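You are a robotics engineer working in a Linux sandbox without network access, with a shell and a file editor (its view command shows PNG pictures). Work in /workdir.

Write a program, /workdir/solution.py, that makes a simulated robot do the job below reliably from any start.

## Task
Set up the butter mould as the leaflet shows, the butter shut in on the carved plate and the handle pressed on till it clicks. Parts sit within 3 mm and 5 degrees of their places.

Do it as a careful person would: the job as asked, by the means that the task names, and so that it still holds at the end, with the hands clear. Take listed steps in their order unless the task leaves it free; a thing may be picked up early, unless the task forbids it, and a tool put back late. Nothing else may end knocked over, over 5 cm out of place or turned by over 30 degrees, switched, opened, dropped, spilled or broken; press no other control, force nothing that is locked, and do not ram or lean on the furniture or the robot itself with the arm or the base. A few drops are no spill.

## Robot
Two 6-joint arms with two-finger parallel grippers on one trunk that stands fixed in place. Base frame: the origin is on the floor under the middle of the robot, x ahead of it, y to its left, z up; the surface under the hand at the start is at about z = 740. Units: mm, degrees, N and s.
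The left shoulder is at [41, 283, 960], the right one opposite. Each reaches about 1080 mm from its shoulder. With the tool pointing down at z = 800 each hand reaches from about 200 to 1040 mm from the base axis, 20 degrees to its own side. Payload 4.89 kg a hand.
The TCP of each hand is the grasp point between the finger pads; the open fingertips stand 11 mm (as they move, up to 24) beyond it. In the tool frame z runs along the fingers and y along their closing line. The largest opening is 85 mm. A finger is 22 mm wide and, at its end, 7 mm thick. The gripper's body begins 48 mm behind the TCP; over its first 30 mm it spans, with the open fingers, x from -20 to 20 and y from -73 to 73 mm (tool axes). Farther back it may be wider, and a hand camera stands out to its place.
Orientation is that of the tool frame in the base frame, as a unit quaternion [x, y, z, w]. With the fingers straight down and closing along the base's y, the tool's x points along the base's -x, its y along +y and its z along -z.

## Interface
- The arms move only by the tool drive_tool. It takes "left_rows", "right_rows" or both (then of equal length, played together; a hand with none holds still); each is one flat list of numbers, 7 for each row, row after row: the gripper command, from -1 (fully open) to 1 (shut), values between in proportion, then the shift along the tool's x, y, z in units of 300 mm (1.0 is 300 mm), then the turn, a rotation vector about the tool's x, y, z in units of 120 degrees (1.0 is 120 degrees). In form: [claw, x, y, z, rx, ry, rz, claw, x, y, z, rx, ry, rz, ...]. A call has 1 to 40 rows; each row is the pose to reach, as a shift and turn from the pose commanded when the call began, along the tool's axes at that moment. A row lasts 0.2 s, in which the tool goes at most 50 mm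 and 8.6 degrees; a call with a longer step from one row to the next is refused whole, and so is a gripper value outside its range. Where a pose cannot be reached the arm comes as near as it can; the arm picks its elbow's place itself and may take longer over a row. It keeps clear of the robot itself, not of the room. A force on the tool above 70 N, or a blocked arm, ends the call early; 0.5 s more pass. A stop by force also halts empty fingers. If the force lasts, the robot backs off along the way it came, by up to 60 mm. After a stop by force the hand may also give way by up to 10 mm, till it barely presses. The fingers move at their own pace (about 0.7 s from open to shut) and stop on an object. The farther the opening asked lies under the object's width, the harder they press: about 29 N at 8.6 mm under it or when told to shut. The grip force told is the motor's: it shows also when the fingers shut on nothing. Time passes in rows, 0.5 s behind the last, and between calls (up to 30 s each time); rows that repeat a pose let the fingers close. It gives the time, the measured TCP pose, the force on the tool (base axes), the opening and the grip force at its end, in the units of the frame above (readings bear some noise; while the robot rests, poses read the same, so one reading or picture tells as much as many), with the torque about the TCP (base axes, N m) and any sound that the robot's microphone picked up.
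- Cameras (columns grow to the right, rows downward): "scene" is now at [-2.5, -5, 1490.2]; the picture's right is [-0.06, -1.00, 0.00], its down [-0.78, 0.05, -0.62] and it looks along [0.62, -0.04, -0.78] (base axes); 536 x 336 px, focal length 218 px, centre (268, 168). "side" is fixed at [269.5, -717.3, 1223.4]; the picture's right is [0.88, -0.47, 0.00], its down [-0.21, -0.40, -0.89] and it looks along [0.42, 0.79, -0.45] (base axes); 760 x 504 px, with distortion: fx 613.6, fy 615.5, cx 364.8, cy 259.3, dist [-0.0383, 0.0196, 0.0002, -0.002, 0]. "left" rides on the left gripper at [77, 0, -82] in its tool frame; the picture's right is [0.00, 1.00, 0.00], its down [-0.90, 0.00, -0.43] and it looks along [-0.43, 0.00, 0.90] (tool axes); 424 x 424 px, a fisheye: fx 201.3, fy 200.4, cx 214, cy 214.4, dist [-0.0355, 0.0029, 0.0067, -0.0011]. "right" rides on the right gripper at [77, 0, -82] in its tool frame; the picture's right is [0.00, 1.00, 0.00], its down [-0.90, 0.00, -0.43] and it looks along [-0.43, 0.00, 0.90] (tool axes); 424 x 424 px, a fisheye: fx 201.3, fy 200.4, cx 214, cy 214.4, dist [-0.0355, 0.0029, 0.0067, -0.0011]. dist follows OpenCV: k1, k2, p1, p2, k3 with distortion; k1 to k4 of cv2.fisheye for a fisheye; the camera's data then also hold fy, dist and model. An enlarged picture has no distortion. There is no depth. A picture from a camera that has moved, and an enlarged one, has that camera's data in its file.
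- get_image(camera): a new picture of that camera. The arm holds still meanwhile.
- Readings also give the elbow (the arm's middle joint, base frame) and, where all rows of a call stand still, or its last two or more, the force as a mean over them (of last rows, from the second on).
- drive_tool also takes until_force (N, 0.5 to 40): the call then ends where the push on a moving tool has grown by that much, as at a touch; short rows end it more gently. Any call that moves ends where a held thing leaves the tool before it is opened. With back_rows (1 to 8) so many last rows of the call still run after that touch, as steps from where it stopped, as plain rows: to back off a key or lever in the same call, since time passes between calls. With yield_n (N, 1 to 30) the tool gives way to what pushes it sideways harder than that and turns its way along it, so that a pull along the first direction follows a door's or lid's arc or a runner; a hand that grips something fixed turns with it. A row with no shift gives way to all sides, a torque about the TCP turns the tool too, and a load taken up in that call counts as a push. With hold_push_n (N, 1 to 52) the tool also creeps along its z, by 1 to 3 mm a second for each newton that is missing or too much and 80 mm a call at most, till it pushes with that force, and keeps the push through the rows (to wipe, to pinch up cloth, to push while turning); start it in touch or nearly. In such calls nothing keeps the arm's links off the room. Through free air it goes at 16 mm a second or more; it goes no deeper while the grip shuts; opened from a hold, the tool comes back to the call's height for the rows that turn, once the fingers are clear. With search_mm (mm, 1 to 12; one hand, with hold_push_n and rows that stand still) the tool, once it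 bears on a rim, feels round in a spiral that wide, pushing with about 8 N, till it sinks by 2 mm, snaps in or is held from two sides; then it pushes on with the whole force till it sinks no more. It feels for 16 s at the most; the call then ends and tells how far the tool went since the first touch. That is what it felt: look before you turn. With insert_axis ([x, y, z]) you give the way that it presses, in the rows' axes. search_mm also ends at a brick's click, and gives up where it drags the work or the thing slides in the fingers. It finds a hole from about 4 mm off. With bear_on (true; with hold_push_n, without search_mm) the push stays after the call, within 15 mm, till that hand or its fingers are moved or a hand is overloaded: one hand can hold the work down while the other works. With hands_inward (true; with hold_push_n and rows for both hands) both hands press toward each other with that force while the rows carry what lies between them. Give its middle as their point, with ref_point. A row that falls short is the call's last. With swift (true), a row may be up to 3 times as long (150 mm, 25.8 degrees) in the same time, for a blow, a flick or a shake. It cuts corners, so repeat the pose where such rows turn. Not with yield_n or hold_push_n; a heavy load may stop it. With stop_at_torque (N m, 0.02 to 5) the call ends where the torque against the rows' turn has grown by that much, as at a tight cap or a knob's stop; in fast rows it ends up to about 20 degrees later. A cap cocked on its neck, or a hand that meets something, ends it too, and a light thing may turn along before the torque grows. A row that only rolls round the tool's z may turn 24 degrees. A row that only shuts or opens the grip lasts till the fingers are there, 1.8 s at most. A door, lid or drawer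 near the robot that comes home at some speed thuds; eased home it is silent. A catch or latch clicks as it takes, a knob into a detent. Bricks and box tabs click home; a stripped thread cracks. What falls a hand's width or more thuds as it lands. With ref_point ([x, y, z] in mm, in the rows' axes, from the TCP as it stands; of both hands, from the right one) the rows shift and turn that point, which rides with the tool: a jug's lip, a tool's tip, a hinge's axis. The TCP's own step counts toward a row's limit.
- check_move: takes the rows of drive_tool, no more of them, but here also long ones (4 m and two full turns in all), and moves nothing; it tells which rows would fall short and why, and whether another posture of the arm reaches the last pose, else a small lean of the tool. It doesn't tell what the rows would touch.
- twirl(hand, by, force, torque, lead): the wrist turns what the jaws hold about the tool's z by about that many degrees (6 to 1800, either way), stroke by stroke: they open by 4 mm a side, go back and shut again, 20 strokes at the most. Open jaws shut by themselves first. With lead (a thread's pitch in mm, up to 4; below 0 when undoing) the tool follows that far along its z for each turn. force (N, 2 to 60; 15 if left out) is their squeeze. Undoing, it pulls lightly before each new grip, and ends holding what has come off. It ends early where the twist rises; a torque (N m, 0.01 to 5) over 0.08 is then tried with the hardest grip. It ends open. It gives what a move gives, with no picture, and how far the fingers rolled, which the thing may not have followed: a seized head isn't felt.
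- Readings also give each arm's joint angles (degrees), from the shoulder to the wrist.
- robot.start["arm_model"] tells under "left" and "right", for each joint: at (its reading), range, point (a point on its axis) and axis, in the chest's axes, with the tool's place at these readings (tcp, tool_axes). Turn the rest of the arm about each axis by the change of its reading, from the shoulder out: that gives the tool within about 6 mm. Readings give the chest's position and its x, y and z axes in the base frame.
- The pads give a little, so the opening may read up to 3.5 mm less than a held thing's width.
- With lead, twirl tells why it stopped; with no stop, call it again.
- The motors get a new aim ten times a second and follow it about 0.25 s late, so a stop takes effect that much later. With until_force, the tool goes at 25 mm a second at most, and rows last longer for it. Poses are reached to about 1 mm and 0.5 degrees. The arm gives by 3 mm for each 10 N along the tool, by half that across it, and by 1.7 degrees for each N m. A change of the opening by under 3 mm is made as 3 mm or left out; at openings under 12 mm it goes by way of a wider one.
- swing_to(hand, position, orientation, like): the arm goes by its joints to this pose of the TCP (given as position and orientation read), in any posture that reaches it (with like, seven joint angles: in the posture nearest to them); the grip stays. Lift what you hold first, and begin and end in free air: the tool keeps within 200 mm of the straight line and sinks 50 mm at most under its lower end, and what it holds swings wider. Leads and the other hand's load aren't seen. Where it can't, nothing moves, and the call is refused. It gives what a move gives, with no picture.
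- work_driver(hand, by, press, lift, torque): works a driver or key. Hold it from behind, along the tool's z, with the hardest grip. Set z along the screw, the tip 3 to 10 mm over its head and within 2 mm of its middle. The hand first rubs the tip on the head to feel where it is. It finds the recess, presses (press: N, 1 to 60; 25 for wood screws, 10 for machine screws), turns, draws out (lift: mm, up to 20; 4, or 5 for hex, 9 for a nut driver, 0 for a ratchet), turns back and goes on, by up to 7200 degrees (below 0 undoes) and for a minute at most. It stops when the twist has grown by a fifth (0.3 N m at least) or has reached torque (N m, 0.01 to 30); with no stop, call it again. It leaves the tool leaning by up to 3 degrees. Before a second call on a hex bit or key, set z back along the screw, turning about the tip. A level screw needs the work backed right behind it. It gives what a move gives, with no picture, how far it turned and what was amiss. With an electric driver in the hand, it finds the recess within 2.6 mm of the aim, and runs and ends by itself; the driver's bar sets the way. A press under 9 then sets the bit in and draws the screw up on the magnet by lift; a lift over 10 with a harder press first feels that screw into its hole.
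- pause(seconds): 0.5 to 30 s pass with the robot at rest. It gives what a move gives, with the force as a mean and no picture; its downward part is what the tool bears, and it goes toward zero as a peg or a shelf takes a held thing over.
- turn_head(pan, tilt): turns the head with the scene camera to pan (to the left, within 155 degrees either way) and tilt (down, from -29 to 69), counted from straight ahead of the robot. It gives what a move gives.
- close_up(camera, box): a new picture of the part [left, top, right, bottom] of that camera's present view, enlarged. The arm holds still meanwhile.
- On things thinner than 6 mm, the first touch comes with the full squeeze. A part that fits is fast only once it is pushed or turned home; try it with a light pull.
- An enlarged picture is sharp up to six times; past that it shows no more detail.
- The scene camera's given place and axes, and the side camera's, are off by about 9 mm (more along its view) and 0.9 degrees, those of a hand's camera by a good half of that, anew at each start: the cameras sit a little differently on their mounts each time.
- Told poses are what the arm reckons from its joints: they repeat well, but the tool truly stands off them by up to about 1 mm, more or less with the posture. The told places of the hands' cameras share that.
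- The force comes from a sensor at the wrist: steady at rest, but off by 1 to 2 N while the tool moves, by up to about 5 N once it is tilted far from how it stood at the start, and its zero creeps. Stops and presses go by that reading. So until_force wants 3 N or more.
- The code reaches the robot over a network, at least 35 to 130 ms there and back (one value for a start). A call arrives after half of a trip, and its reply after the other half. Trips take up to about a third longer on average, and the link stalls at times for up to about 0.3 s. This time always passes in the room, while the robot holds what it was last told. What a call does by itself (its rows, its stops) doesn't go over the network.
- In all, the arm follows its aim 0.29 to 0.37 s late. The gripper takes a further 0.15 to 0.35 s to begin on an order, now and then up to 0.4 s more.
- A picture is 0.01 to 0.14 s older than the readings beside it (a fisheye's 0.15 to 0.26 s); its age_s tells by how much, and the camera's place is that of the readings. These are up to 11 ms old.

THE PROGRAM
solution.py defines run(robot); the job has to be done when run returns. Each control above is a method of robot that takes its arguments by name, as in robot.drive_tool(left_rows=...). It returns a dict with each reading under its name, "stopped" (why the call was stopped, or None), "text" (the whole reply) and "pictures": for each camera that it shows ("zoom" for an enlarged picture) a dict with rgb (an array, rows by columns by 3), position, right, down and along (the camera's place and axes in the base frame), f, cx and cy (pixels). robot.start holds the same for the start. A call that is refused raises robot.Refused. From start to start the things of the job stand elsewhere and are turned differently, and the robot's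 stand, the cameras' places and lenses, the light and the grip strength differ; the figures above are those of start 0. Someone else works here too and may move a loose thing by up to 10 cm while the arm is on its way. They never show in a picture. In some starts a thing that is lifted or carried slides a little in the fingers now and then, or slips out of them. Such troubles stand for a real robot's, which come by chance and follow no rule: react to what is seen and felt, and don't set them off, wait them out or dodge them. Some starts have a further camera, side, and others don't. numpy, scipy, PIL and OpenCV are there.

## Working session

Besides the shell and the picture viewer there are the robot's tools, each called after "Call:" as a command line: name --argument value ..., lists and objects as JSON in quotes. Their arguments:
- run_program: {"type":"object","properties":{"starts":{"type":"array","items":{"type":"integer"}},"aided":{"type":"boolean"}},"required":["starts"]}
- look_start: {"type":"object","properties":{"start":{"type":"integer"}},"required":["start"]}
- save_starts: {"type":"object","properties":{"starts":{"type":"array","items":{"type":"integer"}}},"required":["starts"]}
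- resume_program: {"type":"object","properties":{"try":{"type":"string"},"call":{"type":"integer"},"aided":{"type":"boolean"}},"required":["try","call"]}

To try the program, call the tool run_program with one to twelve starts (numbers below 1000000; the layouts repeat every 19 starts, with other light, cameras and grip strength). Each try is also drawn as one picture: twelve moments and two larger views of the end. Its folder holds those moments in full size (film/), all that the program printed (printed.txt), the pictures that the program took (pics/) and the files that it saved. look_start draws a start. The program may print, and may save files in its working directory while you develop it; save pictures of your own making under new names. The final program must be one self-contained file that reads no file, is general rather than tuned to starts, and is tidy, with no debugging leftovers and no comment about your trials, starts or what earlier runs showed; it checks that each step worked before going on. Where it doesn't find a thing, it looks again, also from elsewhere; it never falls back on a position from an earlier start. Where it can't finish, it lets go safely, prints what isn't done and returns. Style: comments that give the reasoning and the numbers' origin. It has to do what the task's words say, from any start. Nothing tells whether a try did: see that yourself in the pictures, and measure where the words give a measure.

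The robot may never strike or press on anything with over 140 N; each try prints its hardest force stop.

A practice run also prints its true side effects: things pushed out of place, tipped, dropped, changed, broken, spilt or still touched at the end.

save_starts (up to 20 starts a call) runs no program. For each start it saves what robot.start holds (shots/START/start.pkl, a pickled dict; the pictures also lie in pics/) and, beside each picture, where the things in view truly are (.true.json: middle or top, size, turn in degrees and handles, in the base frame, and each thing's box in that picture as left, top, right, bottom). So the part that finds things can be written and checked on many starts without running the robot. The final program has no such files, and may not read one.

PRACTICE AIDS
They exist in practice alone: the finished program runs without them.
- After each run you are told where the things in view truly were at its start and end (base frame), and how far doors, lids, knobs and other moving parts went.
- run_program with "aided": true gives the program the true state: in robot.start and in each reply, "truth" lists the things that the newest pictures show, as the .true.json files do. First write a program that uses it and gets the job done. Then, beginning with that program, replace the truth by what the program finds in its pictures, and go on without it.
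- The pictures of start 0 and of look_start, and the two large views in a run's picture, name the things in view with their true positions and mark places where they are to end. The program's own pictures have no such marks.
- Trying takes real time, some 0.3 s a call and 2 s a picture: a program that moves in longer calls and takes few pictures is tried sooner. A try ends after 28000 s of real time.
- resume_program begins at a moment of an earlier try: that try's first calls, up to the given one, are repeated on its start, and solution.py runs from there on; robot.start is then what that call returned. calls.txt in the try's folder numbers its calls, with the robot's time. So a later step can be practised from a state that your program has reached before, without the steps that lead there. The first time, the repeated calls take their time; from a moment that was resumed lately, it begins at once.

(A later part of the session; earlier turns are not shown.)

```bash
cd /workdir && cat src/d_hand.py src/e_plan.py
```

```text
# ---------------------------------------------------------------- one hand

APPROACH = 50       # mm back along the fingers before and after a grip; the deepest grip is 22
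RELEASE = 14        # mm by which the fingers open to let go


class Trouble(Exception):
    """A step that did not work."""


class Arm:
    """The arm's kinematics, to tell beforehand whether a pose can be held with room to spare."""

    def __init__(self, start, name):
        model = start["arm_model"][name]
        chest = pose(start["chest position"], np.array(start["chest axes"]).T)
        used = np.linalg.norm(model["axis"], axis=1) > 0.5
        self.axes = unit(np.array(model["axis"])[used] @ chest[:3, :3].T)
        self.points = apply(chest, model["point"])[used]
        self.tool = chest @ pose(model["tcp"], Rotation.from_matrix(np.array(model["tool_axes"]).T).as_matrix())
        self.at, self.limits = np.array(model["at"])[used], np.array(model["range"])[used]
        self.known = {}

    def forward(self, angles):
        """The tool's pose, and each joint's point and axis."""
        T, points, axes = np.eye(4), [], []
        turns = Rotation.from_rotvec(self.axes * np.radians(angles - self.at)[:, None]).as_matrix()
        for point, axis, R in zip(self.points, self.axes, turns):
            points.append(apply(T, point))
            axes.append(T[:3, :3] @ axis)
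            T = T @ pose(point - R @ point, R)
        return T @ self.tool, np.array(points), np.array(axes)

    def solve(self, goal):
        """Joint angles for the goal in the posture of the start, or None."""
        angles = self.at
        for target in line(self.tool, goal, 150, 30) + [goal] * 6:
            T, points, axes = self.forward(angles)
            error = np.r_[(target - T)[:3, 3] / 300, untwist(target @ inv(T))[3:]]
            J = np.c_[np.cross(axes, T[:3, 3] - points) / 300, axes].T
            angles = angles + np.degrees(np.linalg.solve(J.T @ J + 1e-3 * np.eye(6), J.T @ error))
        return angles if np.linalg.norm(error) < 0.005 else None

    def knuckles(self, goal):
        """Middles of the wrist's housings with the tool at the goal; None if that is out of easy reach."""
        key = tuple(np.round(np.r_[goal[:3, 3] / 6, goal[:3, 1] * 20, goal[:3, 2] * 20]))
            self.known[key], angles = None, self.solve(goal)
            # 12 degrees short of a straight elbow leave 6 mm of reach to spare.
            if (angles is not None and 25 < angles[4] < 155
                    and (angles > self.limits[:, 0] + 12).all() and (angles < self.limits[:, 1] - 12).all()):
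                T, points, axes = self.forward(angles)
                wrist = points[4] + axes[4] * ((points[5] - points[4]) @ axes[4])
                self.known[key] = np.array([0.25 * points[2] + 0.75 * points[3], points[3], points[4], wrist])


class Hand:
    """One arm with its gripper and camera."""

    def __init__(self, robot, name):
        self.robot, self.name = robot, name
        self.side = 1 if name == "left" else -1
        self.arm = Arm(robot.start, name)
        self.load, self.held = None, None            # the part in the fingers, and its pose in the tool's frame
        self.read(robot.start)
        self.aim, self.asked, self.at_rest = self.pose, 85, True
        self.lens = robot.start["pictures"][name]
        self.told_mount = inv(self.pose) @ pose(self.lens["position"], camera_axes(self.lens))
        self.mount, self.white, self.slab = self.told_mount, None, None

    def read(self, reply):
        def get(key):
            return np.array(reply[f"{self.name}_{key}"], float)

        self.reply = reply
        self.pose = pose(get("position"), Rotation.from_quat(get("orientation")).as_matrix())
        self.gap, self.squeeze = float(get("finger_gap")), float(get("finger_force"))
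        if reply.get("stopped"):
            self.aim = self.pose
        if self.load:
            self.load.T = self.pose @ self.held
            if not self.holds():
                part, self.load = self.load, None
                raise Trouble(f"the {part.kind.name} slipped out of the fingers")

    def holds(self):
        """Whether something is between the fingers; the thinnest part is 10 mm."""
        return self.gap > 5 and self.squeeze > 0.7

    def rows(self, poses):
        """The rows for these poses; they count from the pose last commanded."""
        claw = np.clip(1 - 2 * self.asked / 85, -1, 1)
        steps = [untwist(inv(self.aim) @ T) for T in poses]
        return [float(v) for x in steps for v in (claw, *x[:3] / 300, *np.degrees(x[3:]) / 120)]

    def drive(self, poses, **options):
        """Runs through the poses; tells whether something stopped the hand on the way."""
        self.at_rest = False
        while poses:
            # A call takes 40 rows, and a rotation vector is only of use well under half a turn.
            count = next((i for i, T in enumerate(poses[:40]) if apart(self.aim, T)[1] > 150), 40)
            batch, poses = poses[:count], poses[count:]
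            reply = self.robot.drive_tool(**{f"{self.name}_rows": self.rows(batch)}, **options)
            self.aim = batch[-1]
            self.read(reply)
            if reply["stopped"]:
                return True
        return False

    def can_follow(self, *goals):
        """Asks the robot, which also knows where its own body and its other arm are."""
        poses = [T for a, b in zip((self.aim, *goals), goals) for T in line(a, b, 300, 50)]
        return "fall short" not in self.robot.check_move(**{f"{self.name}_rows": self.rows(poses)})["text"]

    def go(self, *goals, step=45.0, rest=True):
        """A move through free air; with rest, the arm stands still enough for a picture at its end."""
        for retries in range(3, -1, -1):
            # The repeat of each goal keeps the arm from cutting the corner.
            legs = [line(a, b, step) + [b] for a, b in zip((self.aim, *goals), goals)]
            if not self.drive([T for leg in legs for T in leg] + [goals[-1]] * (2 if rest else 0)):
                break
            # The robot also reports a loss when the thing only shifts in the fingers.
            if not retries or "left the tool" not in self.reply["stopped"]:
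                raise Trouble(f"the {self.name} hand was stopped on its way")
            goals = goals[np.argmin([min(sum(apart(self.pose, T)) for T in leg) for leg in legs]):]
        distance, degrees = apart(self.pose, self.aim)
        if distance > 12 or degrees > 5:
            raise Trouble(f"the {self.name} hand could not get to its place")
        if rest:
            # The arm ignores up to 1 mm of its aim; more than that is an error left by a stop.
            self.aim = self.aim @ twist(untwist(inv(self.aim) @ self.pose) * (1 if distance > 1 else 0.5))
            self.at_rest = True

    def feel(self, *goals, newtons, step=3.0):
        """Goes by the goals till it meets this force; tells whether it was stopped."""
        return self.drive([T for a, b in zip((self.aim, *goals), goals) for T in line(a, b, step, 2)],
                          until_force=newtons)

    def grip(self, gap):
        self.asked = gap
        # The first finger to touch may nudge the thing, which the robot takes for losing it.
        for _ in range(3):
            if not self.drive([self.aim]):
                break

    def grip_softly(self, width, span):
        """Butter pushes back with 1.4 N a mm and dents from 7 N on; 2.6 mm under its width hold it well.

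        The fingers move in steps of 3 mm or more, so the last step is kept longer than that."""
        last = width - 2.6
        for gap in (span + 2, *np.arange(span - 2.6, last + 3, -3.2), last):
            self.grip(gap)
            if self.squeeze > 2.2:
                break

    def let_go(self):
        self.load = None
        self.grip(min(85, self.gap + RELEASE))
        self.go(backed(self.aim, APPROACH), step=20, rest=False)

    def settle(self):
        """Lets the arm come to rest, as a picture is up to 0.26 s older than its readings."""
        if not self.at_rest:
            self.read(self.robot.pause(seconds=0.5))
            self.at_rest = True

    def view(self, points, mount=None):
        """An enlarged picture that takes in these points."""
        self.settle()
        mount = self.mount if mount is None else mount
        pixels = project(self.lens, self.pose @ mount, points)
        # Past 60 degrees off the axis an undistorted picture is stretched beyond use.
        size = np.array(self.lens["rgb"].shape[1::-1])
        low = np.clip(pixels.min(0), 0.1 * size, 0.8 * size)
        high = np.clip(pixels.max(0), low + 0.1 * size, 0.9 * size)
        picture = self.robot.close_up(camera=self.name, box=[int(v) for v in (*low, *high)])["pictures"]["zoom"]
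        # The camera's axes are told ten times finer than the tool's.
        tool = pose(self.pose[:3, 3], camera_axes(picture) @ self.told_mount[:3, :3].T)
        self.pose = tool
        return View(picture, tool @ mount, [(gripper(round(self.gap), False), tool)], self.white)


# ---------------------------------------------------------------- planning

LIFT = 30           # mm straight up after a grip, which clears the racks
HOVER = 22          # mm over the first possible touch, in case the part has slid down in the fingers
CLEARANCE = 1.5     # mm between the fingers and what is not to be gripped; the arm is true to about 1
SLACK = 6           # mm that a part may be let go higher than planned, if it sits deeper in the fingers


class Room:
    """The (shape, pose) things that a hand and its load have to keep clear of."""

    def __init__(self, things):
        self.things = things
        self.clouds = [apply(T, shape.points) for shape, T in things]
        self.bounds = [(cloud.min(0) - (6, 6, 200), cloud.max(0) + 6) for cloud in self.clouds]

    def touches(self, shape, T, margin):
        """Convex solids overlap only where an edge of one runs through the other."""
        cloud = apply(T, shape.points)
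        low, high = cloud.min(0) - margin, cloud.max(0) + margin
        for thing, theirs, (a, b) in zip(self.things, self.clouds, self.bounds):
            if (a < high).all() and (b > low).all():
                mine = cloud[((cloud > a - margin) & (cloud < b + margin)).all(1)]
                theirs = theirs[((theirs > low) & (theirs < high)).all(1)]
                if (depth_in([thing], mine) > -margin).any() or (depth_in([(shape, T)], theirs) > -margin).any():
                    return True
        return False

    def admits(self, hand, T):
        """Whether the arm reaches the pose with its wrist (62 mm about each housing) in free air."""
        knuckles = hand.arm.knuckles(T)
        return knuckles is not None and depth_in(self.things, knuckles).max() < -62 - 10

    def route(self, hand, goal):
        """Waypoints to the goal, as low as is safe, since what slips out should not fall far."""
        fingers = gripper(round(max(hand.gap, hand.asked)))

        def free(a, b):
            poses = [T for T in line(a, b, 15, 6) if min(apart(T, end)[0] for end in (hand.aim, goal)) > 20]
            return not any(self.touches(fingers, T, 10)
                           or hand.load and self.touches(hand.load.kind.shape, T @ hand.held, 14) for T in poses)

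        def aloft(T, z, inward):
            """Over T; nearer to the shoulder where the arm is too short for that."""
            way = unit((hand.arm.points[1] - T[:3, 3]) * (1, 1, 0))
            tries = (moved(T, (z - T[2, 3]) * Z + d * way) for d in range(inward, 200, 10))
            return next((U for U in tries if hand.arm.knuckles(U) is not None), T)

        if not hand.load and free(hand.aim, goal):
            return [goal]
        for rise, inward in itertools.product(range(0, 260, 20), (0, 60)):
            z = max(hand.aim[2, 3], goal[2, 3]) + rise
            way = [aloft(hand.aim, z, inward), aloft(goal, z, inward), goal]
            if all(free(a, b) for a, b in zip([hand.aim] + way, way)):
                return way
        raise Trouble(f"the {hand.name} hand has no clear way")


@cache
def grasps(kind, grip):
    """The ways to hold a part by one pair of faces: tool poses in its frame, and a cost for a poor hold."""
    shape, (axis, width, middle) = kind.shape, grip
    axis = np.eye(3)["xyz".index(axis)]
    plane, span = np.array([X, np.cross(X, axis)]), np.arange(-150, 151)
    faces = [depth_in([(shape, np.eye(4))], grid(span, span) @ plane + (middle + side * (width / 2 - 1.2)) * axis) > 0
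             for side in (-1, 1)]
    faces = np.logical_and(*faces).reshape(len(span), -1)
    # Each point stands for 5.5 mm2. The last row stays free: in a deeper grip the palm hides a wall's far end.
    pad = grid(np.linspace(-9.6, 9.6, 8), [0], np.arange(-1, -24, -2.0))
    tools, costs = [], []
    for degrees in range(0, 360, 6):
        x = turn(axis, degrees) @ X
        R = np.c_[x, axis, np.cross(x, axis)]
        across, _, deep = np.abs(shape.points @ R).max(0)
        tips = grid(np.arange(-(across // 9), across // 9 + 1) * 9, [middle],
                    np.arange(-(deep // 2), deep // 2 + 1) * 2) @ R.T
        cells = np.round((tips[:, None] + pad @ R.T) @ plane.T).astype(int) - span[0]
        touch = faces[cells[..., 0], cells[..., 1]]
        good = (touch.sum(1) > 10) & ~touch[:, pad[:, 2] < -22].any(1)
        tips, touch = tips[good], touch[good]
        contact = touch @ pad / touch.sum(1)[:, None]
        # A hold far from the centre of mass lets the part turn between the pads.
        lever = np.linalg.norm(np.cross(tips + contact @ R.T - shape.core.mean(0), axis), axis=1)
        cost = 2 * np.exp(-5.5 * touch.sum(1) / 200) + (lever / (15 if kind.soft else 50)) ** 2 + contact[:, 2] / 200
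        for flip in (np.eye(3), turn(Z, 180)):
            tools += [pose(tip - tip_reach(width) * R[:, 2], R @ flip) for tip in tips]
            costs += list(cost)
    return np.array(tools), np.array(costs)


def steps_to_upright(kind, up):
    """How many times a part with this side up has to be set down before it stands as in the mould.

    The fingers can't span its length, so it is only ever turned about y or z, a quarter at a time."""
    if (abs(up[2]) if kind.soft else up[2]) > 0.75:
        return 0
    return 1 if (up[2] > -0.5 if kind.round else abs(up[0]) > 0.75) else 2


def resting_side(kind, up):
    """The side that comes up when a part held with this side up is let go on a flat top."""
    return max(((rest @ R)[2] for rest, _ in kind.rests for R in kind.likenesses()), key=lambda side: side @ up)


@dataclass
class Transfer:
    """One pick and place: to the seat, or else to a free spot, to turn the part over or fetch it nearer."""
    hand: Hand
    to_seat: bool
    pick: np.ndarray     # the tool's pose
    held: np.ndarray     # the part's pose in the tool's frame
    up: np.ndarray       # the side of the part that is to end up on top
    roll: float          # degrees by which the pads meet the part askew
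    width: float         # of the part between the pads, once they lie flat on it
    span: float          # of the part along the closing line, as it lies
    opening: int


class Planner:
    """Finds the cheapest transfers that take a part at pose T to its seat, or a step toward that."""

    def __init__(self, kind, T, seat, room, spots):
        self.kind, self.T, self.seat, self.room, self.spots = kind, T, seat, room, spots

    def aims(self, up):
        """(to the seat or not, the side to end on top, the cost of the steps still to come)."""
        kind, steps = self.kind, steps_to_upright(self.kind, up)
        sides = [Z, resting_side(kind, X), resting_side(kind, -X)] + ([] if kind.round else [-Z])
        return ([(True, side, 0) for side in ([Z, -Z] if kind.soft else [Z])]
                + [(False, side, 2.5 + 2.5 * steps_to_upright(kind, side))
                   for side in sides if steps_to_upright(kind, side) < steps]
                + [(False, resting_side(kind, up), 3.5 + 2.5 * steps)])

    def options(self):
        """(cost, the part's pose, the tool's in its frame, width, roll, aim), the cheapest first."""
        kind, found = self.kind, []
        variants = [(self.T @ pose(R=spin), 0, grip) for grip in kind.grips
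                    for spin in (kind.likenesses() if kind.round else [np.eye(3)])]
        if not kind.round:
            # At the end of the arm's reach the pads may have to meet the part askew: good for a fetch only.
            variants += [(self.T, roll, kind.grips[0]) for roll in range(-32, 33, 8) if roll]
        for T, roll, grip in variants:
            tools, poor = grasps(kind, grip)
            tools = tools.copy()
            tools[:, :3] = Rotation.from_rotvec(np.radians(roll) * tools[:, :3, 0]).as_matrix() @ tools[:, :3]

            def lean(up, spare):
                """The tool's lean with this side of the part up; endless where it reaches far under the part."""
                local = up @ tools[:, :3]
                lowest = local[:, 3] + (local[:, :3] @ gripper(grip[1]).hull.T).min(1)
                clear = (lowest > (kind.shape.points @ up).min() + spare) & (np.abs(local[:, 1]) < 0.6)
                return np.where(clear, np.degrees(np.arccos(np.clip(-local[:, 2], -1, 1))), np.inf)

            picking = lean(T[2, :3], -8)
            # With the camera toward the robot the wrist is in the middle of its range.
            base = poor + abs(roll) / 10 + 0.5 * (picking / 30) ** 2 + 0.15 * tools[:, :3, 0] @ T[0, :3]
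            for to_seat, up, extra in self.aims(T[2, :3])[-1 if roll else 0:]:
                placing = lean(up, CLEARANCE)
                cost = base + extra + (1.2 if to_seat else 0.2) * (placing / 30) * (placing / 30 + 0.4)
                usable = (picking < 63) & (placing < (41 if to_seat else 63))
                found += [(cost[i], T, tools[i], grip[1], roll, to_seat, up) for i in np.flatnonzero(usable)]
        return sorted(found, key=lambda option: option[0])

    def can_release(self, tool, width):
        return not any(self.room.touches(gripper(round(width) + wider), backed(tool, d), CLEARANCE)
                       for wider, d in ((RELEASE, 0), (0, 0), (RELEASE, 25), (RELEASE, APPROACH)))

    def fall(self, place, width, most):
        """How far above its place the tool has to stop for the fingers to open freely; None if too far."""
        return next((rise for rise in range(most + 1) if self.can_release(moved(place, rise * Z), width)), None)

    def goals(self, hand, to_seat, up, held, width, start, slack=0):
        """Poses of the part in which the hand that holds it so can set it down; the handiest first."""
        kind, G = self.kind, inv(held)
        if to_seat:
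            groups = [[T for T in (self.seat @ pose(R=R) for R in kind.likenesses()) if T[2, :3] @ up > 0.9]]
        else:
            foot = (kind.shape.points @ up).min()
            groups = ([pose(spot - foot * Z, turn(Z, a) @ swing(up, Z)) for a in range(0, 360, 30)]
                      for spot in self.spots)
        for group in groups:
            for T in sorted(group, key=lambda T: abs(yaw_of(T @ G)) + 0.6 * abs(yaw_of(T @ G) - yaw_of(start))):
                if (self.can_release(moved(T @ G, (to_seat * kind.fall + slack) * Z), width)
                        and all(self.room.admits(hand, moved(T @ G, rise * Z))
                                for rise in (to_seat * kind.fall, to_seat * kind.entry + HOVER))):
                    yield T

    def transfers(self, hands):
        shape = self.kind.shape
        itself, fits_in_hand = Room([(shape, np.eye(4))]), {}
        for _, T, G, width, roll, to_seat, up in self.options():
            pick, span = T @ G, round(np.ptp(shape.points @ G[:3, 1])) if roll else width
            if G.tobytes() not in fits_in_hand:
                fits_in_hand[G.tobytes()] = not itself.touches(gripper(span + 2), G, -0.5)
            if not fits_in_hand[G.tobytes()] or self.room.touches(gripper(span), pick, CLEARANCE):
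                continue
            able = [hand for hand in hands
                    if all(self.room.admits(hand, U) for U in (pick, backed(pick, APPROACH), moved(pick, LIFT * Z)))]
            openings = (opening for opening in (min(85, span + 24), span + 10) if span + 10 <= opening <= 85
                        and not any(self.room.touches(gripper(opening), backed(pick, d), 1.5) for d in (0, 25, 50)))
            opening = next(openings, None) if able else None
            for hand in able if opening else ():
                if next(self.goals(hand, to_seat, up, inv(G), width, pick), None) is not None:
                    yield Transfer(hand, to_seat, pick, inv(G), up, roll, width, span, opening)
```

```bash
cd /workdir && cat src/f_job.py src/g_work.py
```

```text
# ---------------------------------------------------------------- knowing where things are

BEARINGS = (-35, 35)        # degrees; two views this far apart fix a part's height and tilt


@dataclass(eq=False)
class Part:
    kind: Kind
    seat: np.ndarray             # in the slab's frame
    T: np.ndarray = None         # where it was last seen
    done: bool = False


def ring(centre, radius):
    return centre + radius * np.array([turn(Z, degrees) @ X for degrees in range(0, 360, 30)])


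class Workplace:
    """The two hands and what is known of the things on the table."""

    def __init__(self, robot):
        self.robot = robot
        self.hands = [Hand(robot, "left"), Hand(robot, "right")]
        self.parts = [Part(kind, seat) for kind, seat in STEPS]
        self.slab, self.fixed, self.busy = None, {}, None

    def things(self, without=None):
        parts = [(part.kind.shape, part.T) for part in self.parts if part.T is not None and part is not without]
        return list(self.fixed.items()) + parts

    def call_out(self, hand):
        """Only one hand is over the table at a time."""
        if self.busy not in (None, hand):
            self.park(self.busy)
        self.busy = hand

    def travel(self, hand, goal):
        self.call_out(hand)
        way = Room(self.things(hand.load)).route(hand, goal)
        hand.go(*way, step=25 if hand.load and hand.load.kind.soft else 45)

    def park(self, hand):
        """High up before its own shoulder, a hand is clear of the table and of the other arm's work."""
        self.busy = None
        self.travel(hand, pose((450, hand.side * 400, 1100), DOWN))
        self.busy = None

    def hands_for(self, point):
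        """Both hands, the one on that side first; in the middle the one that is already out."""
        return sorted(self.hands, key=lambda hand: -hand.side * point[1] - 150 * (hand is self.busy))

    def look(self, centre, radius, bearings, hands=None):
        """Pictures of the ring about the centre, from above and from each of these bearings."""
        room, views = Room(self.things()), []
        for bearing in bearings:
            # 15 degrees of pitch swing the fingers out of the picture; more of it lengthens the reach.
            for rise, yaw, pitch, hand in itertools.product((0, 50, 110), (bearing, bearing / 3), (15, 30),
                                                            hands or self.hands_for(centre)):
                R = tool_down(yaw, pitch)
                eye = centre + (140 + radius + rise) * (turn(Z, yaw) @ (-np.tan(np.radians(pitch + 13)), 0, 1))
                T = pose(eye - R @ hand.mount[:3, 3], R)
                if room.admits(hand, T) and not room.touches(gripper(85), T, 25):
                    hand.asked = 85
                    self.travel(hand, T)
                    views.append(hand.view(ring(centre, radius + 25)))
                    break
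        return views

    # ---- the slab and the cameras

    def slab_guesses(self):
        """Where the slab may be by the head camera; if it isn't there, the head looks about."""
        for head in (None, (0, 55), (30, 50), (-30, 50)):
            if head:
                self.robot.turn_head(pan=head[0], tilt=head[1])
            picture = self.robot.get_image(camera="scene")["pictures"]["scene"]
            view = View(picture, pose(picture["position"], camera_axes(picture)))
            # The table is at about 740, and the slab lies on a board of 12 mm.
            yield from candidates([view], MARBLE_SLAB, (650, 0), 450, [752], MARBLE_SLAB.rests)[:2]

    def find_slab(self):
        """Finds the slab, and by it how each hand's camera sits on its mount and what it takes for white."""
        for guess in self.slab_guesses():
            views = [view.only(WHITE) for view in self.look(guess[:3, 3], 160, (0,))]
            for rough in candidates(views, MARBLE_SLAB, guess[:3, 3], 80, [752], MARBLE_SLAB.rests)[:1]:
                rough = rough if rough[0, 0] > 0 else rough @ pose(R=turn(Z, 180))
                slab = fit(views, SLAB, rough, freedom=(10, 10, 10, 0.5, 0.5, 5), reach=25)
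                if support(views, SLAB, slab, within=3) > 0.5:
                    yaw = np.degrees(np.arctan2(slab[1, 0], slab[0, 0]))
                    self.furnish(pose((*slab[:2, 3], rough[2, 3]), turn(Z, yaw)))
                    if all(self.calibrate(hand) for hand in sorted(self.hands, key=lambda h: h is not self.busy)):
                        return
        raise Trouble("the slab was not found")

    def calibrate(self, hand):
        """Three yaws part the camera's shift from its tilt. Over the slab, its flanks can't mislead the fit."""
        views = []
        for yaw, pitch, height in ((75 * hand.side, -25, 190), (0, 12, 160), (-75 * hand.side, 12, 180)):
            R = tool_down(yaw, pitch)
            eye = self.slab[:3, 3] + (-30, -40 * np.sin(np.radians(yaw)), height)
            self.travel(hand, pose(eye - R @ hand.told_mount[:3, 3], R))
            views.append(hand.view(SLAB.around(self.slab, 20), hand.told_mount))
        error, slab = fit_mount(views, self.slab)
        if support(views, SLAB, slab) < 0.8:
            return False
        marble = apply(slab, grid((-50, 50), np.arange(-80, 81, 4), (0,)))
        hand.white = np.median(np.vstack([sample(view.rgb, view.pixels(marble)[None])[0] for view in views]), 0)
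        hand.mount, hand.slab = hand.told_mount @ error, slab
        self.furnish(slab)
        return True

    def furnish(self, slab):
        """The slab and the room that is to be kept free about it, till board and leaflet have been seen."""
        self.slab = slab
        self.fixed = {shape: slab @ pose(place) for shape, place in (
            (SLAB, (0, 0, 0)), (TABLE, (0, 0, TABLE_Z)), (BOARD, (50, 0, TABLE_Z)),
            (LEAFLET, (270, 0, TABLE_Z)), (COUNTER, (370, -628, TABLE_Z)))}

    def sight_slab(self, hand, views, others):
        """Each posture has its own error of about 1 mm, so a part is set against the slab in the same pictures."""
        others = [thing for thing in others if thing[0] is not SLAB]
        slab = fit(views, SLAB, hand.slab, others, freedom=(3, 3, 0.5, 0.05, 0.05, 1), reach=4)
        slab = slab if support(views, SLAB, slab, others) > 0.5 else hand.slab
        for part in self.parts:
            if part.done:
                part.T = slab @ inv(self.slab) @ part.T
        self.slab = self.fixed[SLAB] = slab

    # ---- the parts

    def survey(self, bearings):
        """Pictures of the table's four quarters, each by the hand on its side."""
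        views = []
        for hand in sorted(self.hands, key=lambda hand: hand is not self.busy):
            for x, order in ((-150, 1), (100, -1)):
                views += self.look(apply(self.slab, (x, hand.side * 150, BOARD_Z)), 165, bearings[::order], [hand])
        return views

    def take_stock(self):
        """Where everything is, roughly; the parts are looked at closely when their turn comes."""
        views = self.survey(BEARINGS)
        for shape, reach, yaws in ((BOARD, 60, (-3, 0, 3)), (LEAFLET, 110, range(-12, 13, 3))):
            _, T = max((slide(views, shape, self.fixed[shape] @ pose(R=turn(Z, yaw)), (), (X, Y), reach, 5)
                        for yaw in yaws), key=lambda pair: pair[0])
            T = fit(views, shape, T, freedom=(9, 9, 0.1, 0.02, 0.02, 3), reach=6)
            if support(views, shape, T, within=2.5) > 0.35:
                self.fixed[shape] = T
        self.fixed.update({rack: self.fixed[BOARD] @ T for rack, T in RACKS.items()})
        walls = [part for part in self.parts if part.kind in (LONG_SIDE, SHORT_END)]
        for part, slot in zip(walls, SLOTS):
            part.T = self.fixed[BOARD] @ slot
        for part in self.parts:
            if part not in walls:
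                guesses = self.guesses(part, views, self.slab[:3, 3], 330, (TABLE_Z, BOARD_Z), part.kind.rests)
                part.T = locate(views, part.kind, guesses, self.things(part))

    def guesses(self, part, views, centre, radius, levels, rests):
        return candidates(views, part.kind, centre, radius, self.slab[2, 3] + np.array(levels), rests)

    def inspect(self, part, rough, bearings, rests):
        """Looks closely at where the part should be; tells whether it is there."""
        kind, others = part.kind, self.things(part)
        part.T = rough
        views = self.look(rough[:3, 3], np.linalg.norm(kind.shape.points, axis=1).max(), bearings)
        part.T = None
        foot = apply(rough, kind.shape.points)[:, 2].min() - self.slab[2, 3]
        levels = [level for level in LEVELS if abs(level - foot) < 15] or [foot]
        T = locate(views, kind, [rough] + self.guesses(part, views, rough[:3, 3], 25, levels, rests), others)
        if T is None or support(views, kind.shape, T, others) < 0.62:
            return False
        if kind.round:
            # Its spin can't be seen; the grips count on a level y axis.
            y = unit(np.cross(Z + 1e-3 * X, T[:3, 2]))
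            T = pose(T[:3, 3], np.c_[np.cross(y, T[:3, 2]), y, T[:3, 2]])
        if np.linalg.norm((T - self.slab)[:2, 3]) < 70:
            self.sight_slab(self.busy, views, others + [(kind.shape, T)])
        part.T = T
        return True

    def find(self, part):
        """Looks at the part closely. If it is not where it was: around there, then over the whole table."""
        kind, last, wrong = part.kind, part.T, []
        if last is not None and could_lie(kind.shape, last, self.things(part)):
            if self.inspect(part, last, BEARINGS, kind.rests):
                return
        part.T = None
        leaning = [(turn(Y, b) @ turn(X, a), 360) for a in range(0, 360, 45) for b in (0, 45) if b or a % 90]
        for bearings, rests in ((BEARINGS, kind.rests), ((-75, 0, 75), kind.rests + leaning)):
            for near in (True, False)[last is None:]:
                if near:
                    centre = np.r_[last[:2, 3], self.slab[2, 3] + BOARD_Z]
                    views = self.look(centre, 150, bearings)
                    guesses = self.guesses(part, views, centre, 150, LEVELS, rests)
                else:
                    views = self.survey(bearings)
                    guesses = self.guesses(part, views, self.slab[:3, 3], 330, LEVELS[:3], rests)
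                for _ in range(2):
                    guesses = [T for T in guesses if all(np.linalg.norm((T - U)[:2, 3]) > 15 for U in wrong)]
                    rough = locate(views, kind, guesses, self.things(part))
                    if rough is None:
                        break
                    if self.inspect(part, rough, bearings, rests):
                        return
                    wrong.append(rough)
            wrong.clear()
        raise Trouble(f"the {kind.name} was not found")

    def free_spots(self, part):
        """Level places with room for the hand about them, the roomiest and nearest first."""
        spots = apply(self.slab, grid(np.arange(-260, 150, 30), np.arange(-230, 231, 30), (BOARD_Z - 1,)))
        outside = (np.abs(apply(inv(self.fixed[BOARD]), spots)[:, :2]) - (150, 300)).max(1)
        spots[:, 2] += np.where(outside < 0, 1, 1 + TABLE_Z - BOARD_Z)
        others = [apply(T, shape.points) for shape, T in self.things(part) if shape not in (TABLE, BOARD)]
        room = cKDTree(np.vstack(others)[:, :2]).query(spots[:, :2])[0]
        room = np.minimum(room, np.abs(outside) + 30)
        # At 600 mm from the robot the hand can lean every way.
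        cost = (np.maximum(130 - room, 0) * 4 + np.abs(np.linalg.norm(spots[:, :2], axis=1) - 600)
                + 0.3 * np.linalg.norm(spots - part.T[:3, 3], axis=1))
        return [spots[i] for i in np.argsort(cost) if room[i] > 80][:8]


# ---------------------------------------------------------------- the job

class Job(Workplace):
    """Puts the parts in their seats, in the leaflet's order."""

    clicked = False

    def seat_of(self, part):
        """In the base frame. The presser has 1 mm of play, and the handle has to follow it."""
        if part.kind is PRESSER_HANDLE:
            presser = self.parts[self.parts.index(part) - 1]
            return moved(self.slab @ part.seat, (presser.T - self.slab @ presser.seat)[:3, 3] * (1, 1, 0))
        return self.slab @ part.seat

    def in_seat(self, part, higher=0.0):
        """Within the task's 3 mm and 5 degrees, less a little for what the pictures may be off."""
        error = inv(self.slab @ part.seat) @ part.T
        degrees = (angle(error[:3, 2], Z) if part.kind.round
                   else min(apart(error, pose(R=R))[1] for R in part.kind.likenesses()))
        return np.linalg.norm(error[:2, 3]) < 2.7 and -3 < error[2, 3] < 3 + higher and degrees < 4.5

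    def planner(self, part):
        return Planner(part.kind, part.T, self.seat_of(part), Room(self.things(part)), self.free_spots(part))

    def plan(self, part):
        for transfer in itertools.islice(self.planner(part).transfers(self.hands_for(part.T[:3, 3])), 40):
            self.call_out(transfer.hand)
            if transfer.hand.can_follow(backed(transfer.pick, APPROACH), transfer.pick):
                return transfer
        raise Trouble(f"there is no way to take the {part.kind.name}")

    # ---- taking

    def pick_up(self, part, transfer):
        hand, kind, others = transfer.hand, part.kind, self.things(part)
        hand.asked = transfer.opening
        self.travel(hand, backed(transfer.pick, APPROACH))
        # The last look is by the hand that grips, and shows whether the part has been moved meanwhile.
        views = [hand.view(kind.shape.around(part.T, 10))]
        T = fit(views, kind.shape, part.T, others, (2, 2, 1, 1, 1, 0.01 if kind.round else 1.5), 4, np.eye(3))
        if support(views, kind.shape, T, others) < 0.5 or colour_match(views, kind, T, others) < 0.4:
            raise Trouble(f"the {kind.name} is no longer where it was")
        part.T, pick = T, T @ inv(transfer.held)
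        if hand.feel(backed(pick, APPROACH - 8), pick, newtons=8, step=5):
            if apart(hand.pose, pick)[0] > 3:
                raise Trouble(f"the fingers met something on their way to the {kind.name}")
            hand.go(backed(hand.aim, 3), rest=False)
        if kind.soft:
            hand.grip_softly(transfer.width, transfer.span)
        else:
            hand.grip(0)
        if not hand.holds() or not transfer.width - 4.5 < hand.gap < transfer.span + 3:
            raise Trouble(f"the fingers did not close on the {kind.name} as they should")
        hand.load, hand.held = part, transfer.held
        hand.go(moved(hand.aim, LIFT * Z), step=12)
        self.sight_load(hand, transfer.roll)

    def sight_load(self, hand, roll=0):
        """Finds how the part sits in the fingers. Between the pads it can only slide and turn in their plane,
        unless they met it askew by this roll, which their squeeze may have undone."""
        part = hand.load
        shape, others = part.kind.shape, self.things(part)
        views = [hand.view(shape.around(hand.pose @ hand.held, 15))]
        tool, (place, R) = hand.pose, (hand.held[:3, 3], hand.held[:3, :3])
        starts = (tool @ pose(R=turn(Y, pitch)) @ pose(place, turn(X, share * roll) @ R)
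                  for pitch in (0, -8, 8, -18, 18) for share in ((0, 0.5, 1) if roll else (0,)))
        slid = sorted((slide(views, shape, T, others, tool[:3, [0, 2]].T, 14) for T in starts), key=lambda s: -s[0])
        freedom = (5, 0.7, 5, 1, 6, 1) if abs(R[1]).max() > 0.997 and not roll else (5, 3, 5, 8, 6, 3)
        fits = [fit(views, shape, T, others, freedom, 3, tool[:3, :3])
                for T in (tool @ hand.held, *(T for _, T in slid[:3]))]
        # A slide is the exception, so it has to show in more edges than the pose as it was.
        T = max(fits, key=lambda T: evidence(views, shape, T, others)[1] - 0.5 * sum(apart(T, fits[0])))
        if support(views, shape, T, others) < 0.45:
            raise Trouble(f"the {part.kind.name} is not in the fingers as it was")
        part.T, hand.held = T, inv(tool) @ T

    # ---- setting down

    def carry(self, hand, to_seat, up):
        """Takes the load to over its seat or a free spot, and gives the pose that it is to have there."""
        kind = hand.load.kind
        goal = next(self.planner(hand.load).goals(hand, to_seat, up, hand.held, hand.gap, hand.aim, SLACK), None)
        if goal is None:
            raise Trouble(f"the {kind.name} can't be set down as it is held")
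        self.travel(hand, moved(goal @ inv(hand.held), (to_seat * kind.entry + HOVER) * Z))
        return goal

    def set_down(self, hand, up):
        """Sets the load on a free spot, with this side up."""
        part, goal = hand.load, self.carry(hand, False, up)
        with suppress(Trouble):
            self.sight_load(hand)
        place = goal @ inv(hand.held)
        fall = self.planner(part).fall(place, hand.gap, 3 * SLACK) or 0
        # Butter would be dented by a push that the wrist can feel, so it goes by sight alone.
        hand.feel(moved(place, (fall + (0.5 if part.kind.soft else -3)) * Z), newtons=4)
        part.T = goal
        hand.let_go()

    def insert(self, hand, up):
        """Lowers the load into its seat by sight, and tries again from just above if it stops short."""
        part, kind = hand.load, hand.load.kind
        way_round = inv(self.seat_of(part)) @ self.carry(hand, True, up)

        def sight():
            """The tool's pose with the part in its seat."""
            self.sight_load(hand)
            self.sight_slab(hand, [hand.view(SLAB.around(self.slab, 6))], self.things())
            return self.seat_of(part) @ way_round @ inv(hand.held)

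        place = sight()
        # Slots and chamfers catch a part from 2 mm off, so these nudges cover errors of twice that.
        for nudge in ((0, 0, 0), (0, 0, 0), (1.5, 1.5, 0), (-1.5, -1.5, 0), (1.5, -1.5, 0), (-1.5, 1.5, 0)):
            above = moved(place, (kind.entry + 6) * Z)
            hand.go(moved(hand.aim, max(0, above[2, 3] - hand.aim[2, 3]) * Z), above, step=15)
            place = moved(sight(), nudge)
            fall = self.planner(part).fall(place, hand.gap, kind.fall + SLACK)
            if fall is None:
                break
            # The butter and what goes on top of it are only laid down; the rest is pushed home.
            hand.feel(moved(place, (kind.entry + 3) * Z), moved(place, (fall if kind.fall else -2.5) * Z),
                      newtons=4 if kind.fall or kind.round else 10)
            place = sight()
            if self.in_seat(part, higher=fall + 1.5 * kind.round):
                part.T = self.seat_of(part) @ way_round
                return hand.let_go()
        raise Trouble(f"the {kind.name} did not go into its seat")

    def recover(self):
        """After a trouble: sets down what is still held, and takes the hand back into free air."""
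        hand = self.busy
        if hand is None:
            return
        with suppress(Trouble):
            if hand.load:
                hand.go(moved(hand.aim, HOVER * Z), step=15)
                self.set_down(hand, resting_side(hand.load.kind, hand.load.T[2, :3]))
                return
        with suppress(Trouble):
            if hand.load:
                hand.feel(moved(hand.aim, ((self.slab - hand.aim)[2, 3] + TABLE_Z) * Z), newtons=4)
        with suppress(Trouble):
            hand.let_go()

    # ---- the whole

    def put_in(self, part):
        """Looks, takes and sets down, till the part is seen in its seat. An overturned wall needs four rounds."""
        part.done = False
        for _ in range(12):
            self.find(part)
            # Before it clicks, the handle stands 1.5 mm higher on its peg.
            if self.in_seat(part, higher=1.5 * part.kind.round):
                part.done = True
                return
            try:
                transfer = self.plan(part)
                self.pick_up(part, transfer)
                (self.insert if transfer.to_seat else self.set_down)(transfer.hand, transfer.up)
            except Trouble as trouble:
                print(f"Looking again, as {trouble}.")
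                self.recover()
        raise Trouble(f"the {part.kind.name} could not be put in its seat")

    def press(self, handle):
        """The click takes 17 N. Butter gives way to that slowly, so the press is a short one with shut fingers.

        The arm gives 3 mm for each 10 N and lags its aim, hence the depth that is asked."""
        above = pose(handle.T[:3, 3] + (21 + tip_reach(0) + 12) * Z, DOWN)
        hand = self.hands_for(above[:3, 3])[0]
        hand.asked = 0
        self.travel(hand, above)
        for depth in (18, 21, 24):
            if not hand.feel(moved(above, -18 * Z), newtons=3, step=2):
                break
            hand.settle()
            touch = moved(above, (hand.pose - above)[2, 3] * Z)
            hand.drive([moved(touch, -depth * Z)] * 2 + [moved(touch, Z)] * 3)
            self.clicked = "snap" in hand.reply["text"]
            hand.go(above, step=15)
            if self.clicked:
                return
        raise Trouble("the handle did not click")

    def astray(self):
        """The parts that are put in and in sight, but no longer in their seats."""
        views = self.look(apply(self.slab, (0, 0, 45)), 80, BEARINGS)
        self.sight_slab(self.busy, views, self.things())
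        astray = []
        for part in self.parts:
            if part.done and part.kind not in (CARVED_PLATE, BUTTER_PAT):
                shape, others = part.kind.shape, self.things(part)
                part.T = fit(views, shape, part.T, others, (2, 2, 2, 2, 2, 2), 3)
                if support(views, shape, part.T, others) < 0.4 or not self.in_seat(part):
                    astray.append(part)
        return astray

    def work(self):
        for hand in self.hands:
            self.park(hand)
        self.find_slab()
        self.take_stock()
        for part in self.parts:
            if part.kind is BUTTER_PAT:
                # This is the last moment at which a wall can still be put right.
                for wall in self.astray():
                    self.put_in(wall)
            self.put_in(part)
        self.press(self.parts[-1])
        for part in self.astray():
            part.done = False

    def finish(self):
        """Leaves the hands empty and clear, and tells what is not done."""
        if self.busy:
            if self.busy.load:
                self.recover()
            with suppress(Trouble):
                self.park(self.busy)
        undone = [f"the {part.kind.name} is not in its seat" for part in self.parts if not part.done]
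        undone += [] if self.clicked else ["the handle is not pressed on"]
        print(f"Not done: {'; '.join(undone)}." if undone else "The mould is set up and the handle has clicked.")


def run(robot):
    job = Job(robot)
    try:
        job.work()
    except (Trouble, robot.Refused) as trouble:
        print(f"Stopping, as {trouble}.")
    job.finish()
```

```bash
cd /workdir && cat load.py draw.py t13.py harness.py; grep -v sight_slab runs/023_start0/printed.txt | cut -c1-220 | head -70
```

```text
import pickle,time,glob,sys
for f in sorted(glob.glob('/workdir/src/*.py')): exec(open(f).read())
from draw import *
np.set_printoptions(precision=2,suppress=True,linewidth=200)
def eul(T): return np.r_[T[:3,3],Rotation.from_matrix(T[:3,:3]).as_euler('xyz',degrees=True)]
def rec(n): return pickle.load(open(glob.glob(f'/workdir/runs/{n}*/rec.pkl')[0],'rb'))
def mview(r,m): return View(r['log'][m['call']-1][2]['pictures']['zoom'],m['camera'],[(gripper(round(m['gap']),False),m['tool'])],m['white'])
import json
def truth(s):
    d={}
    for f in glob.glob(f'/workdir/shots/{s%19}/pics/*.true.json'):
        j=json.load(open(f)); j=j if isinstance(j,list) else j.get('things',j)
        for t in j: d[t['name']]=t
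    return d
NAMES={'carved plate':'carved plate','long side':'long mould side','short end':'short mould end','butter':'cold butter pat','presser':'mould presser','handle':'presser handle'}
def offline_job(r):
    j=Job.__new__(Job); j.parts=[Part(k,s) for k,s in STEPS]; j.busy=None
    j.furnish([m for m in r['marks'] if m['tag']=='state'][0]['slab'])
    return j
import numpy as np, cv2
from PIL import Image
def overlay(view,items,text=''):
    im=np.ascontiguousarray(view.rgb).copy()
    for shape,T,others in items:
        P,n,o=view.edges(shape,T,others)
        for (u,v),oo in zip(view.pixels(P),o):
            cv2.circle(im,(int(round(u*16)),int(round(v*16))),14,(0,255,0) if oo else (0,160,255),-1,cv2.LINE_AA,4)
    cv2.putText(im,text,(3,14),0,.45,(255,255,255),3); cv2.putText(im,text,(3,14),0,.45,(0,0,0),1)
    return im
def sheet(ims,path='/workdir/v/a.png',cols=4,size=424):
    ims=[cv2.resize(i,None,fx=size/max(i.shape[:2]),fy=size/max(i.shape[:2]),interpolation=cv2.INTER_AREA) for i in ims]
    h=max(i.shape[0] for i in ims)
    W=Image.new('RGB',(size*min(cols,len(ims)),h*((len(ims)+cols-1)//cols)))
    for i,m in enumerate(ims): W.paste(Image.fromarray(m),((i%cols)*size,(i//cols)*h))
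    W.save(path)
# replay sight_load offline:  t13.py run call...
exec(open('load.py').read())
r=rec(sys.argv[1]); ims=[]
class H: pass
for m in r['marks']:
    if m.get('call') in map(int,sys.argv[2:]):
        j=offline_job(r); j.fixed.update({rack: j.fixed[BOARD] @ T for rack, T in RACKS.items()})
        for p,T in zip(j.parts,m['parts']): p.T=T
        h=H(); h.pose=m['tool']; h.held=m['held']; v=mview(r,m); h.view=lambda *a:v
        h.load=min((p for p in j.parts if p.T is not None),key=lambda p:apart(p.T,h.pose@h.held)[0])
        for d in ((0,0,0,0),(6,0,5,0),(-8,0,-4,10),(3,0,9,-15)):
            h.held=pose(d[:3],turn(Y,d[3]))@m['held']
            try: j.sight_load(h); print(m['call'],d,eul(h.held),evidence([v],h.load.kind.shape,h.load.T,j.things(h.load)))
            except Trouble as e: print(e)
        ims.append(overlay(v,[(h.load.kind.shape,h.load.T,j.things(h.load))]))
sheet(ims)
"""dev only: records every call"""
import pickle, time, traceback, numpy as np
class Rec:
    def __init__(s,robot):
        s.r=robot; s.start=robot.start; s.Refused=robot.Refused; s.log=[]; s.marks=[]; s.truth={}; s.clock=0
        s.note(robot.start)
    def note(s,r):
        for t in r.get('truth') or []: s.truth.setdefault(t['name'],[]).append(t)
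    def __getattr__(s,name):
        f=getattr(s.r,name)
        def call(**kw):
            r=f(**kw); s.log.append((name,kw,r)); s.note(r); s.clock=r.get('clock',s.clock)
            if name in('drive_tool','pause'):
                extra=[l for l in r['text'].split('\n') if not l.startswith(('left','right','clock','chest','head'))]
                extra=[l.split('; the commanded')[0] for l in extra if 'changed by as much as was asked' not in l]
                if extra: print('   [%d] %s'%(len(s.log),' | '.join(extra)[:200]))
            return r
        return call
    def save(s):
        pickle.dump(dict(start=s.start,log=s.log,marks=s.marks),open('rec.pkl','wb'))
 11    24 calibrate right True [-1.3 1.8 -1.5 0.8 0.3 0.4] slab [584.6 -50.4 777.7 -0.0 0.0 -0.2] white [187.  185.5 184. ] cpu 1
 18    41 calibrate left True [2.6 6.5 -2.1 0.5 -0.3 0.0] slab [585.0 -50.1 779.0 -0.0 -0.0 -0.0] white [182.5 184.  186. ] cpu 1
 35    72 take_stock board [50.4 -0.3 -38.1 -0.0 -0.0 -0.1] leaflet [275.3 -37.1 -38.0 0.0 -0.0 3.6] carved plate[575.8 -235.9 760.2 -1.5 0.6 72.7] butter[446.7 -267.3 755.6 -3.3 0.5 89.4] presser[728.6 -9.7 770.6 0.8 -0
 39   108 inspect carved plate True [575.6 -236.0 760.9 -0.4 0.1 72.8] {'col': 0.89, 'sup': 1.0} cpu 9
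 40   108 plan right seat=True up=[0. 0. 1.] roll=0 w=46 open=70 lean=0 yaw=73 held=[0.0 0.0 23.6 180.0 0.0 180.0] cpu 4
 46   131 sight_load held [0.3 0.4 23.6 -179.5 -0.3 -179.8] [574.8 -236.3 791.3 0.1 0.7 72.6] {'sup': 1.0} F -0.3 sq 28.2 cpu 0
 46   131 pick_up gap 46.4 28.2 N cpu 1
 48   135 sight_load held [0.1 0.3 24.1 -179.3 -0.1 -179.5] seat[0.2 -0.0 29.5 0.3 0.1 -0.5] {'sup': 1.0} F -0.5 sq 28.5 cpu 0
 51   138 sight_load held [0.2 0.3 23.7 -179.1 -0.5 -179.6] seat[-0.4 -0.3 14.3 0.1 0.4 0.4] {'sup': 1.0} F 0.6 sq 28.3 cpu 1
 55   142 sight_load held [0.3 0.4 23.6 -179.1 -0.9 -179.9] seat[0.0 -0.3 0.6 0.1 0.7 0.0] {'sup': 1.0} F 7.5 sq 28.5 cpu 1
 58   147 insert  cpu 2
 62   156 inspect carved plate True seat[0.4 -0.4 -0.3 -0.6 -0.0 -0.1] {'sup': 1.0} cpu 8
 67   174 inspect long side True [605.5 150.1 786.1 -0.1 -0.1 90.2] {'col': 0.48, 'sup': 0.94} cpu 15
 68   174 plan left seat=True up=[0. 0. 1.] roll=0 w=10 open=34 lean=0 yaw=-90 held=[-0.0 -0.0 35.9 180.0 0.0 0.0] cpu 2
 74   203 sight_load held [-0.1 -0.0 37.1 -179.7 -0.1 0.1] [605.5 149.6 815.7 0.2 0.2 89.9] {'sup': 0.98} F -1.6 sq 28.8 cpu 0
 74   203 pick_up gap 10.1 28.8 N cpu 1
 76   207 sight_load held [0.6 -0.1 36.4 -179.6 0.5 0.2] seat[0.4 0.7 34.4 0.3 -0.4 0.1] {'sup': 0.91} F -0.2 sq 29.0 cpu 0
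 79   210 sight_load held [1.0 -0.1 36.0 -179.5 0.8 0.2] seat[0.0 0.2 18.5 -0.1 -0.2 -0.1] {'sup': 0.95} F -0.6 sq 29.2 cpu 1
 83   214 sight_load held [0.3 -0.1 35.7 -179.4 -1.2 0.2] seat[-0.0 0.3 6.6 0.1 2.1 -0.2] {'sup': 0.95} F -0.5 sq 29.3 cpu 1
 86   217 sight_load held [0.0 -0.1 36.1 -179.4 -1.9 0.1] seat[-1.3 0.3 18.2 -0.1 0.8 -0.2] {'sup': 0.95} F -0.7 sq 28.7 cpu 0
 90   221 sight_load held [-0.4 -0.1 35.5 -179.4 -4.3 0.2] seat[-0.7 -0.2 6.4 0.3 2.8 -0.2] {'sup': 0.95} F -0.1 sq 29.0 cpu 0
 93   224 sight_load held [-2.6 0.0 30.4 -179.4 -9.5 -0.0] seat[-3.5 -0.2 23.7 -0.4 5.5 0.4] {'sup': 0.98} F -0.3 sq 29.0 cpu 1
 97   228 sight_load held [-2.7 0.1 30.3 -179.6 -10.0 0.0] seat[1.4 -0.6 10.2 0.3 0.1 -0.1] {'sup': 0.96} F 1.1 sq 28.6 cpu 0
100   231 sight_load held [-2.6 0.1 30.3 -179.4 -9.7 0.1] seat[0.8 -0.3 17.2 0.2 -0.2 -0.2] {'sup': 0.98} F -1.6 sq 28.6 cpu 0
104   235 sight_load held [-2.5 0.0 30.2 -179.5 -9.2 0.1] seat[-2.5 0.5 9.9 -0.2 -0.1 0.2] {'sup': 0.98} F 0.9 sq 28.2 cpu 1
107   238 sight_load held [-2.5 -0.1 30.3 -179.3 -9.5 0.1] seat[0.6 0.2 17.7 0.1 0.6 0.1] {'sup': 0.96} F -0.6 sq 28.9 cpu 1
111   242 sight_load held [-2.5 -0.0 30.3 -179.3 -9.3 0.1] seat[-1.4 0.2 9.9 0.4 -0.4 -0.0] {'sup': 0.98} F 1.1 sq 28.9 cpu 0
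114   245 sight_load held [-2.6 -0.1 30.3 -179.3 -9.4 0.1] seat[0.6 -0.0 17.7 -0.2 0.2 -0.3] {'sup': 0.98} F -1.1 sq 28.9 cpu 1
118   249 sight_load held [-2.4 -0.1 30.1 -179.3 -8.5 0.2] seat[2.2 0.4 11.0 -0.6 -0.6 -0.0] {'sup': 0.97} F 1.6 sq 28.6 cpu 0
119   249 insert TROUBLE the long side did not go into its seat {'sup': 0.97}
Looking again, as the long side did not go into its seat.
122   257 sight_load held [-2.2 0.1 29.9 -179.3 -8.3 -0.1] [567.0 -250.6 809.1 0.1 -0.2 -179.6] {'sup': 0.99} F 0.0 sq 28.6 cpu 1
125   262 set_down  cpu 1
125   262 recover  cpu 1
130   274 inspect long side True [562.9 -249.8 785.4 -0.4 -0.1 -179.9] {'col': 0.92, 'sup': 0.97} cpu 18
131   274 plan right seat=True up=[0. 0. 1.] roll=0 w=10 open=34 lean=0 yaw=0 held=[-0.0 -0.0 35.9 180.0 0.0 0.0] cpu 1
137   302 sight_load held [0.3 0.3 37.1 -179.9 0.2 0.0] [562.7 -249.7 814.6 0.2 -0.2 179.9] {'sup': 0.9} F -0.5 sq 28.5 cpu 1
137   302 pick_up gap 10.1 28.5 N cpu 1
139   307 sight_load held [0.3 0.1 37.2 -179.8 0.2 0.0] seat[0.1 0.4 33.9 0.2 -0.1 0.1] {'sup': 0.88} F 0.1 sq 29.3 cpu 1
142   310 sight_load held [0.1 0.3 37.4 -180.0 0.0 0.1] seat[-0.2 0.2 17.4 -0.4 0.6 -0.3] {'sup': 0.91} F 0.5 sq 28.9 cpu 1
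146   314 sight_load held [2.4 -0.4 36.3 -178.9 2.2 0.0] seat[1.7 0.3 5.8 1.1 -2.2 0.4] {'sup': 0.91} F 1.2 sq 28.5 cpu 1
149   317 sight_load held [1.1 0.0 36.3 -179.6 3.6 0.1] seat[-0.4 -0.1 18.1 -0.8 -1.0 -0.2] {'sup': 0.95} F -0.5 sq 29.0 cpu 1
153   322 sight_load held [1.0 0.1 36.0 -179.8 3.5 0.1] seat[0.1 -0.0 -0.3 0.1 0.2 -0.2] {'sup': 0.91} F 3.8 sq 29.4 cpu 1
156   326 insert  cpu 4
160   333 inspect long side True seat[0.3 -0.0 -0.2 0.1 -0.1 -0.1] {'sup': 1.0} cpu 16
165   359 inspect long side True [545.2 150.3 786.8 0.1 0.1 90.0] {'col': 0.86, 'sup': 0.88} cpu 14
166   359 plan left seat=True up=[0. 0. 1.] roll=0 w=10 open=34 lean=0 yaw=90 held=[0.0 0.0 35.9 180.0 0.0 180.0] cpu 0
172   383 sight_load held [-0.3 0.1 37.1 179.8 -0.2 -179.8] [545.0 150.1 815.9 -0.4 0.1 89.9] {'sup': 0.92} F -1.5 sq 28.6 cpu 0
172   383 pick_up gap 10.1 28.6 N cpu 0
174   387 sight_load held [0.3 0.2 36.6 179.8 -0.7 -179.9] seat[-0.3 0.3 34.0 0.1 0.5 -0.0] {'sup': 0.9} F -0.2 sq 29.0 cpu 0
177   390 sight_load held [0.1 0.1 36.6 179.6 -0.6 -179.9] seat[0.1 0.5 18.1 -0.1 -0.1 -0.2] {'sup': 0.93} F 0.2 sq 29.0 cpu 0
181   394 sight_load held [0.4 0.3 36.5 179.8 -1.0 -179.9] seat[-0.7 -0.0 -0.8 0.1 0.7 0.2] {'sup': 0.91} F 3.6 sq 28.5 cpu 0
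184   398 insert  cpu 2
188   407 inspect long side True seat[-0.5 0.0 -0.3 0.1 -0.1 0.3] {'sup': 0.99} cpu 15
192   430 inspect short end False None {'col': 0.48, 'sup': 0.56} cpu 10
200   461 inspect short end True [720.0 152.2 794.3 -15.1 -0.3 89.7] {'col': 0.45, 'sup': 0.72} cpu 7
201   461 plan left seat=True up=[0. 0. 1.] roll=0 w=10 open=34 lean=15 yaw=90 held=[0.0 0.0 39.9 180.0 0.0 180.0] cpu 2
205   478 pick_up TROUBLE the fingers did not close on the short end as they should {'col': 0.77, 'sup': 0.53}
Looking again, as the fingers did not close on the short end as they should.
207   481 recover  cpu 0
211   489 inspect short end True [724.9 151.3 794.7 -5.0 -1.0 90.5] {'col': 0.8, 'sup': 0.71} cpu 11
212   489 plan left seat=True up=[0. 0. 1.] roll=0 w=10 open=34 lean=5 yaw=-90 held=[-0.0 -0.0 39.9 180.0 0.0 0.0] cpu 0
214   505 pick_up TROUBLE the short end is no longer where it was {'col': 0.8, 'sup': 0.14}
Looking again, as the short end is no longer where it was.
216   508 recover  cpu 0
220   516 inspect short end True [725.0 151.4 794.8 -4.6 -1.1 90.4] {'col': 0.76, 'sup': 0.71} cpu 11
221   516 plan left seat=True up=[0. 0. 1.] roll=0 w=10 open=34 lean=5 yaw=-90 held=[-0.0 -0.0 39.9 180.0 0.0 0.0] cpu 0
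223   532 pick_up TROUBLE the short end is no longer where it was {'col': 0.76, 'sup': 0.18}
Looking again, as the short end is no longer where it was.
225   535 recover  cpu 0
```

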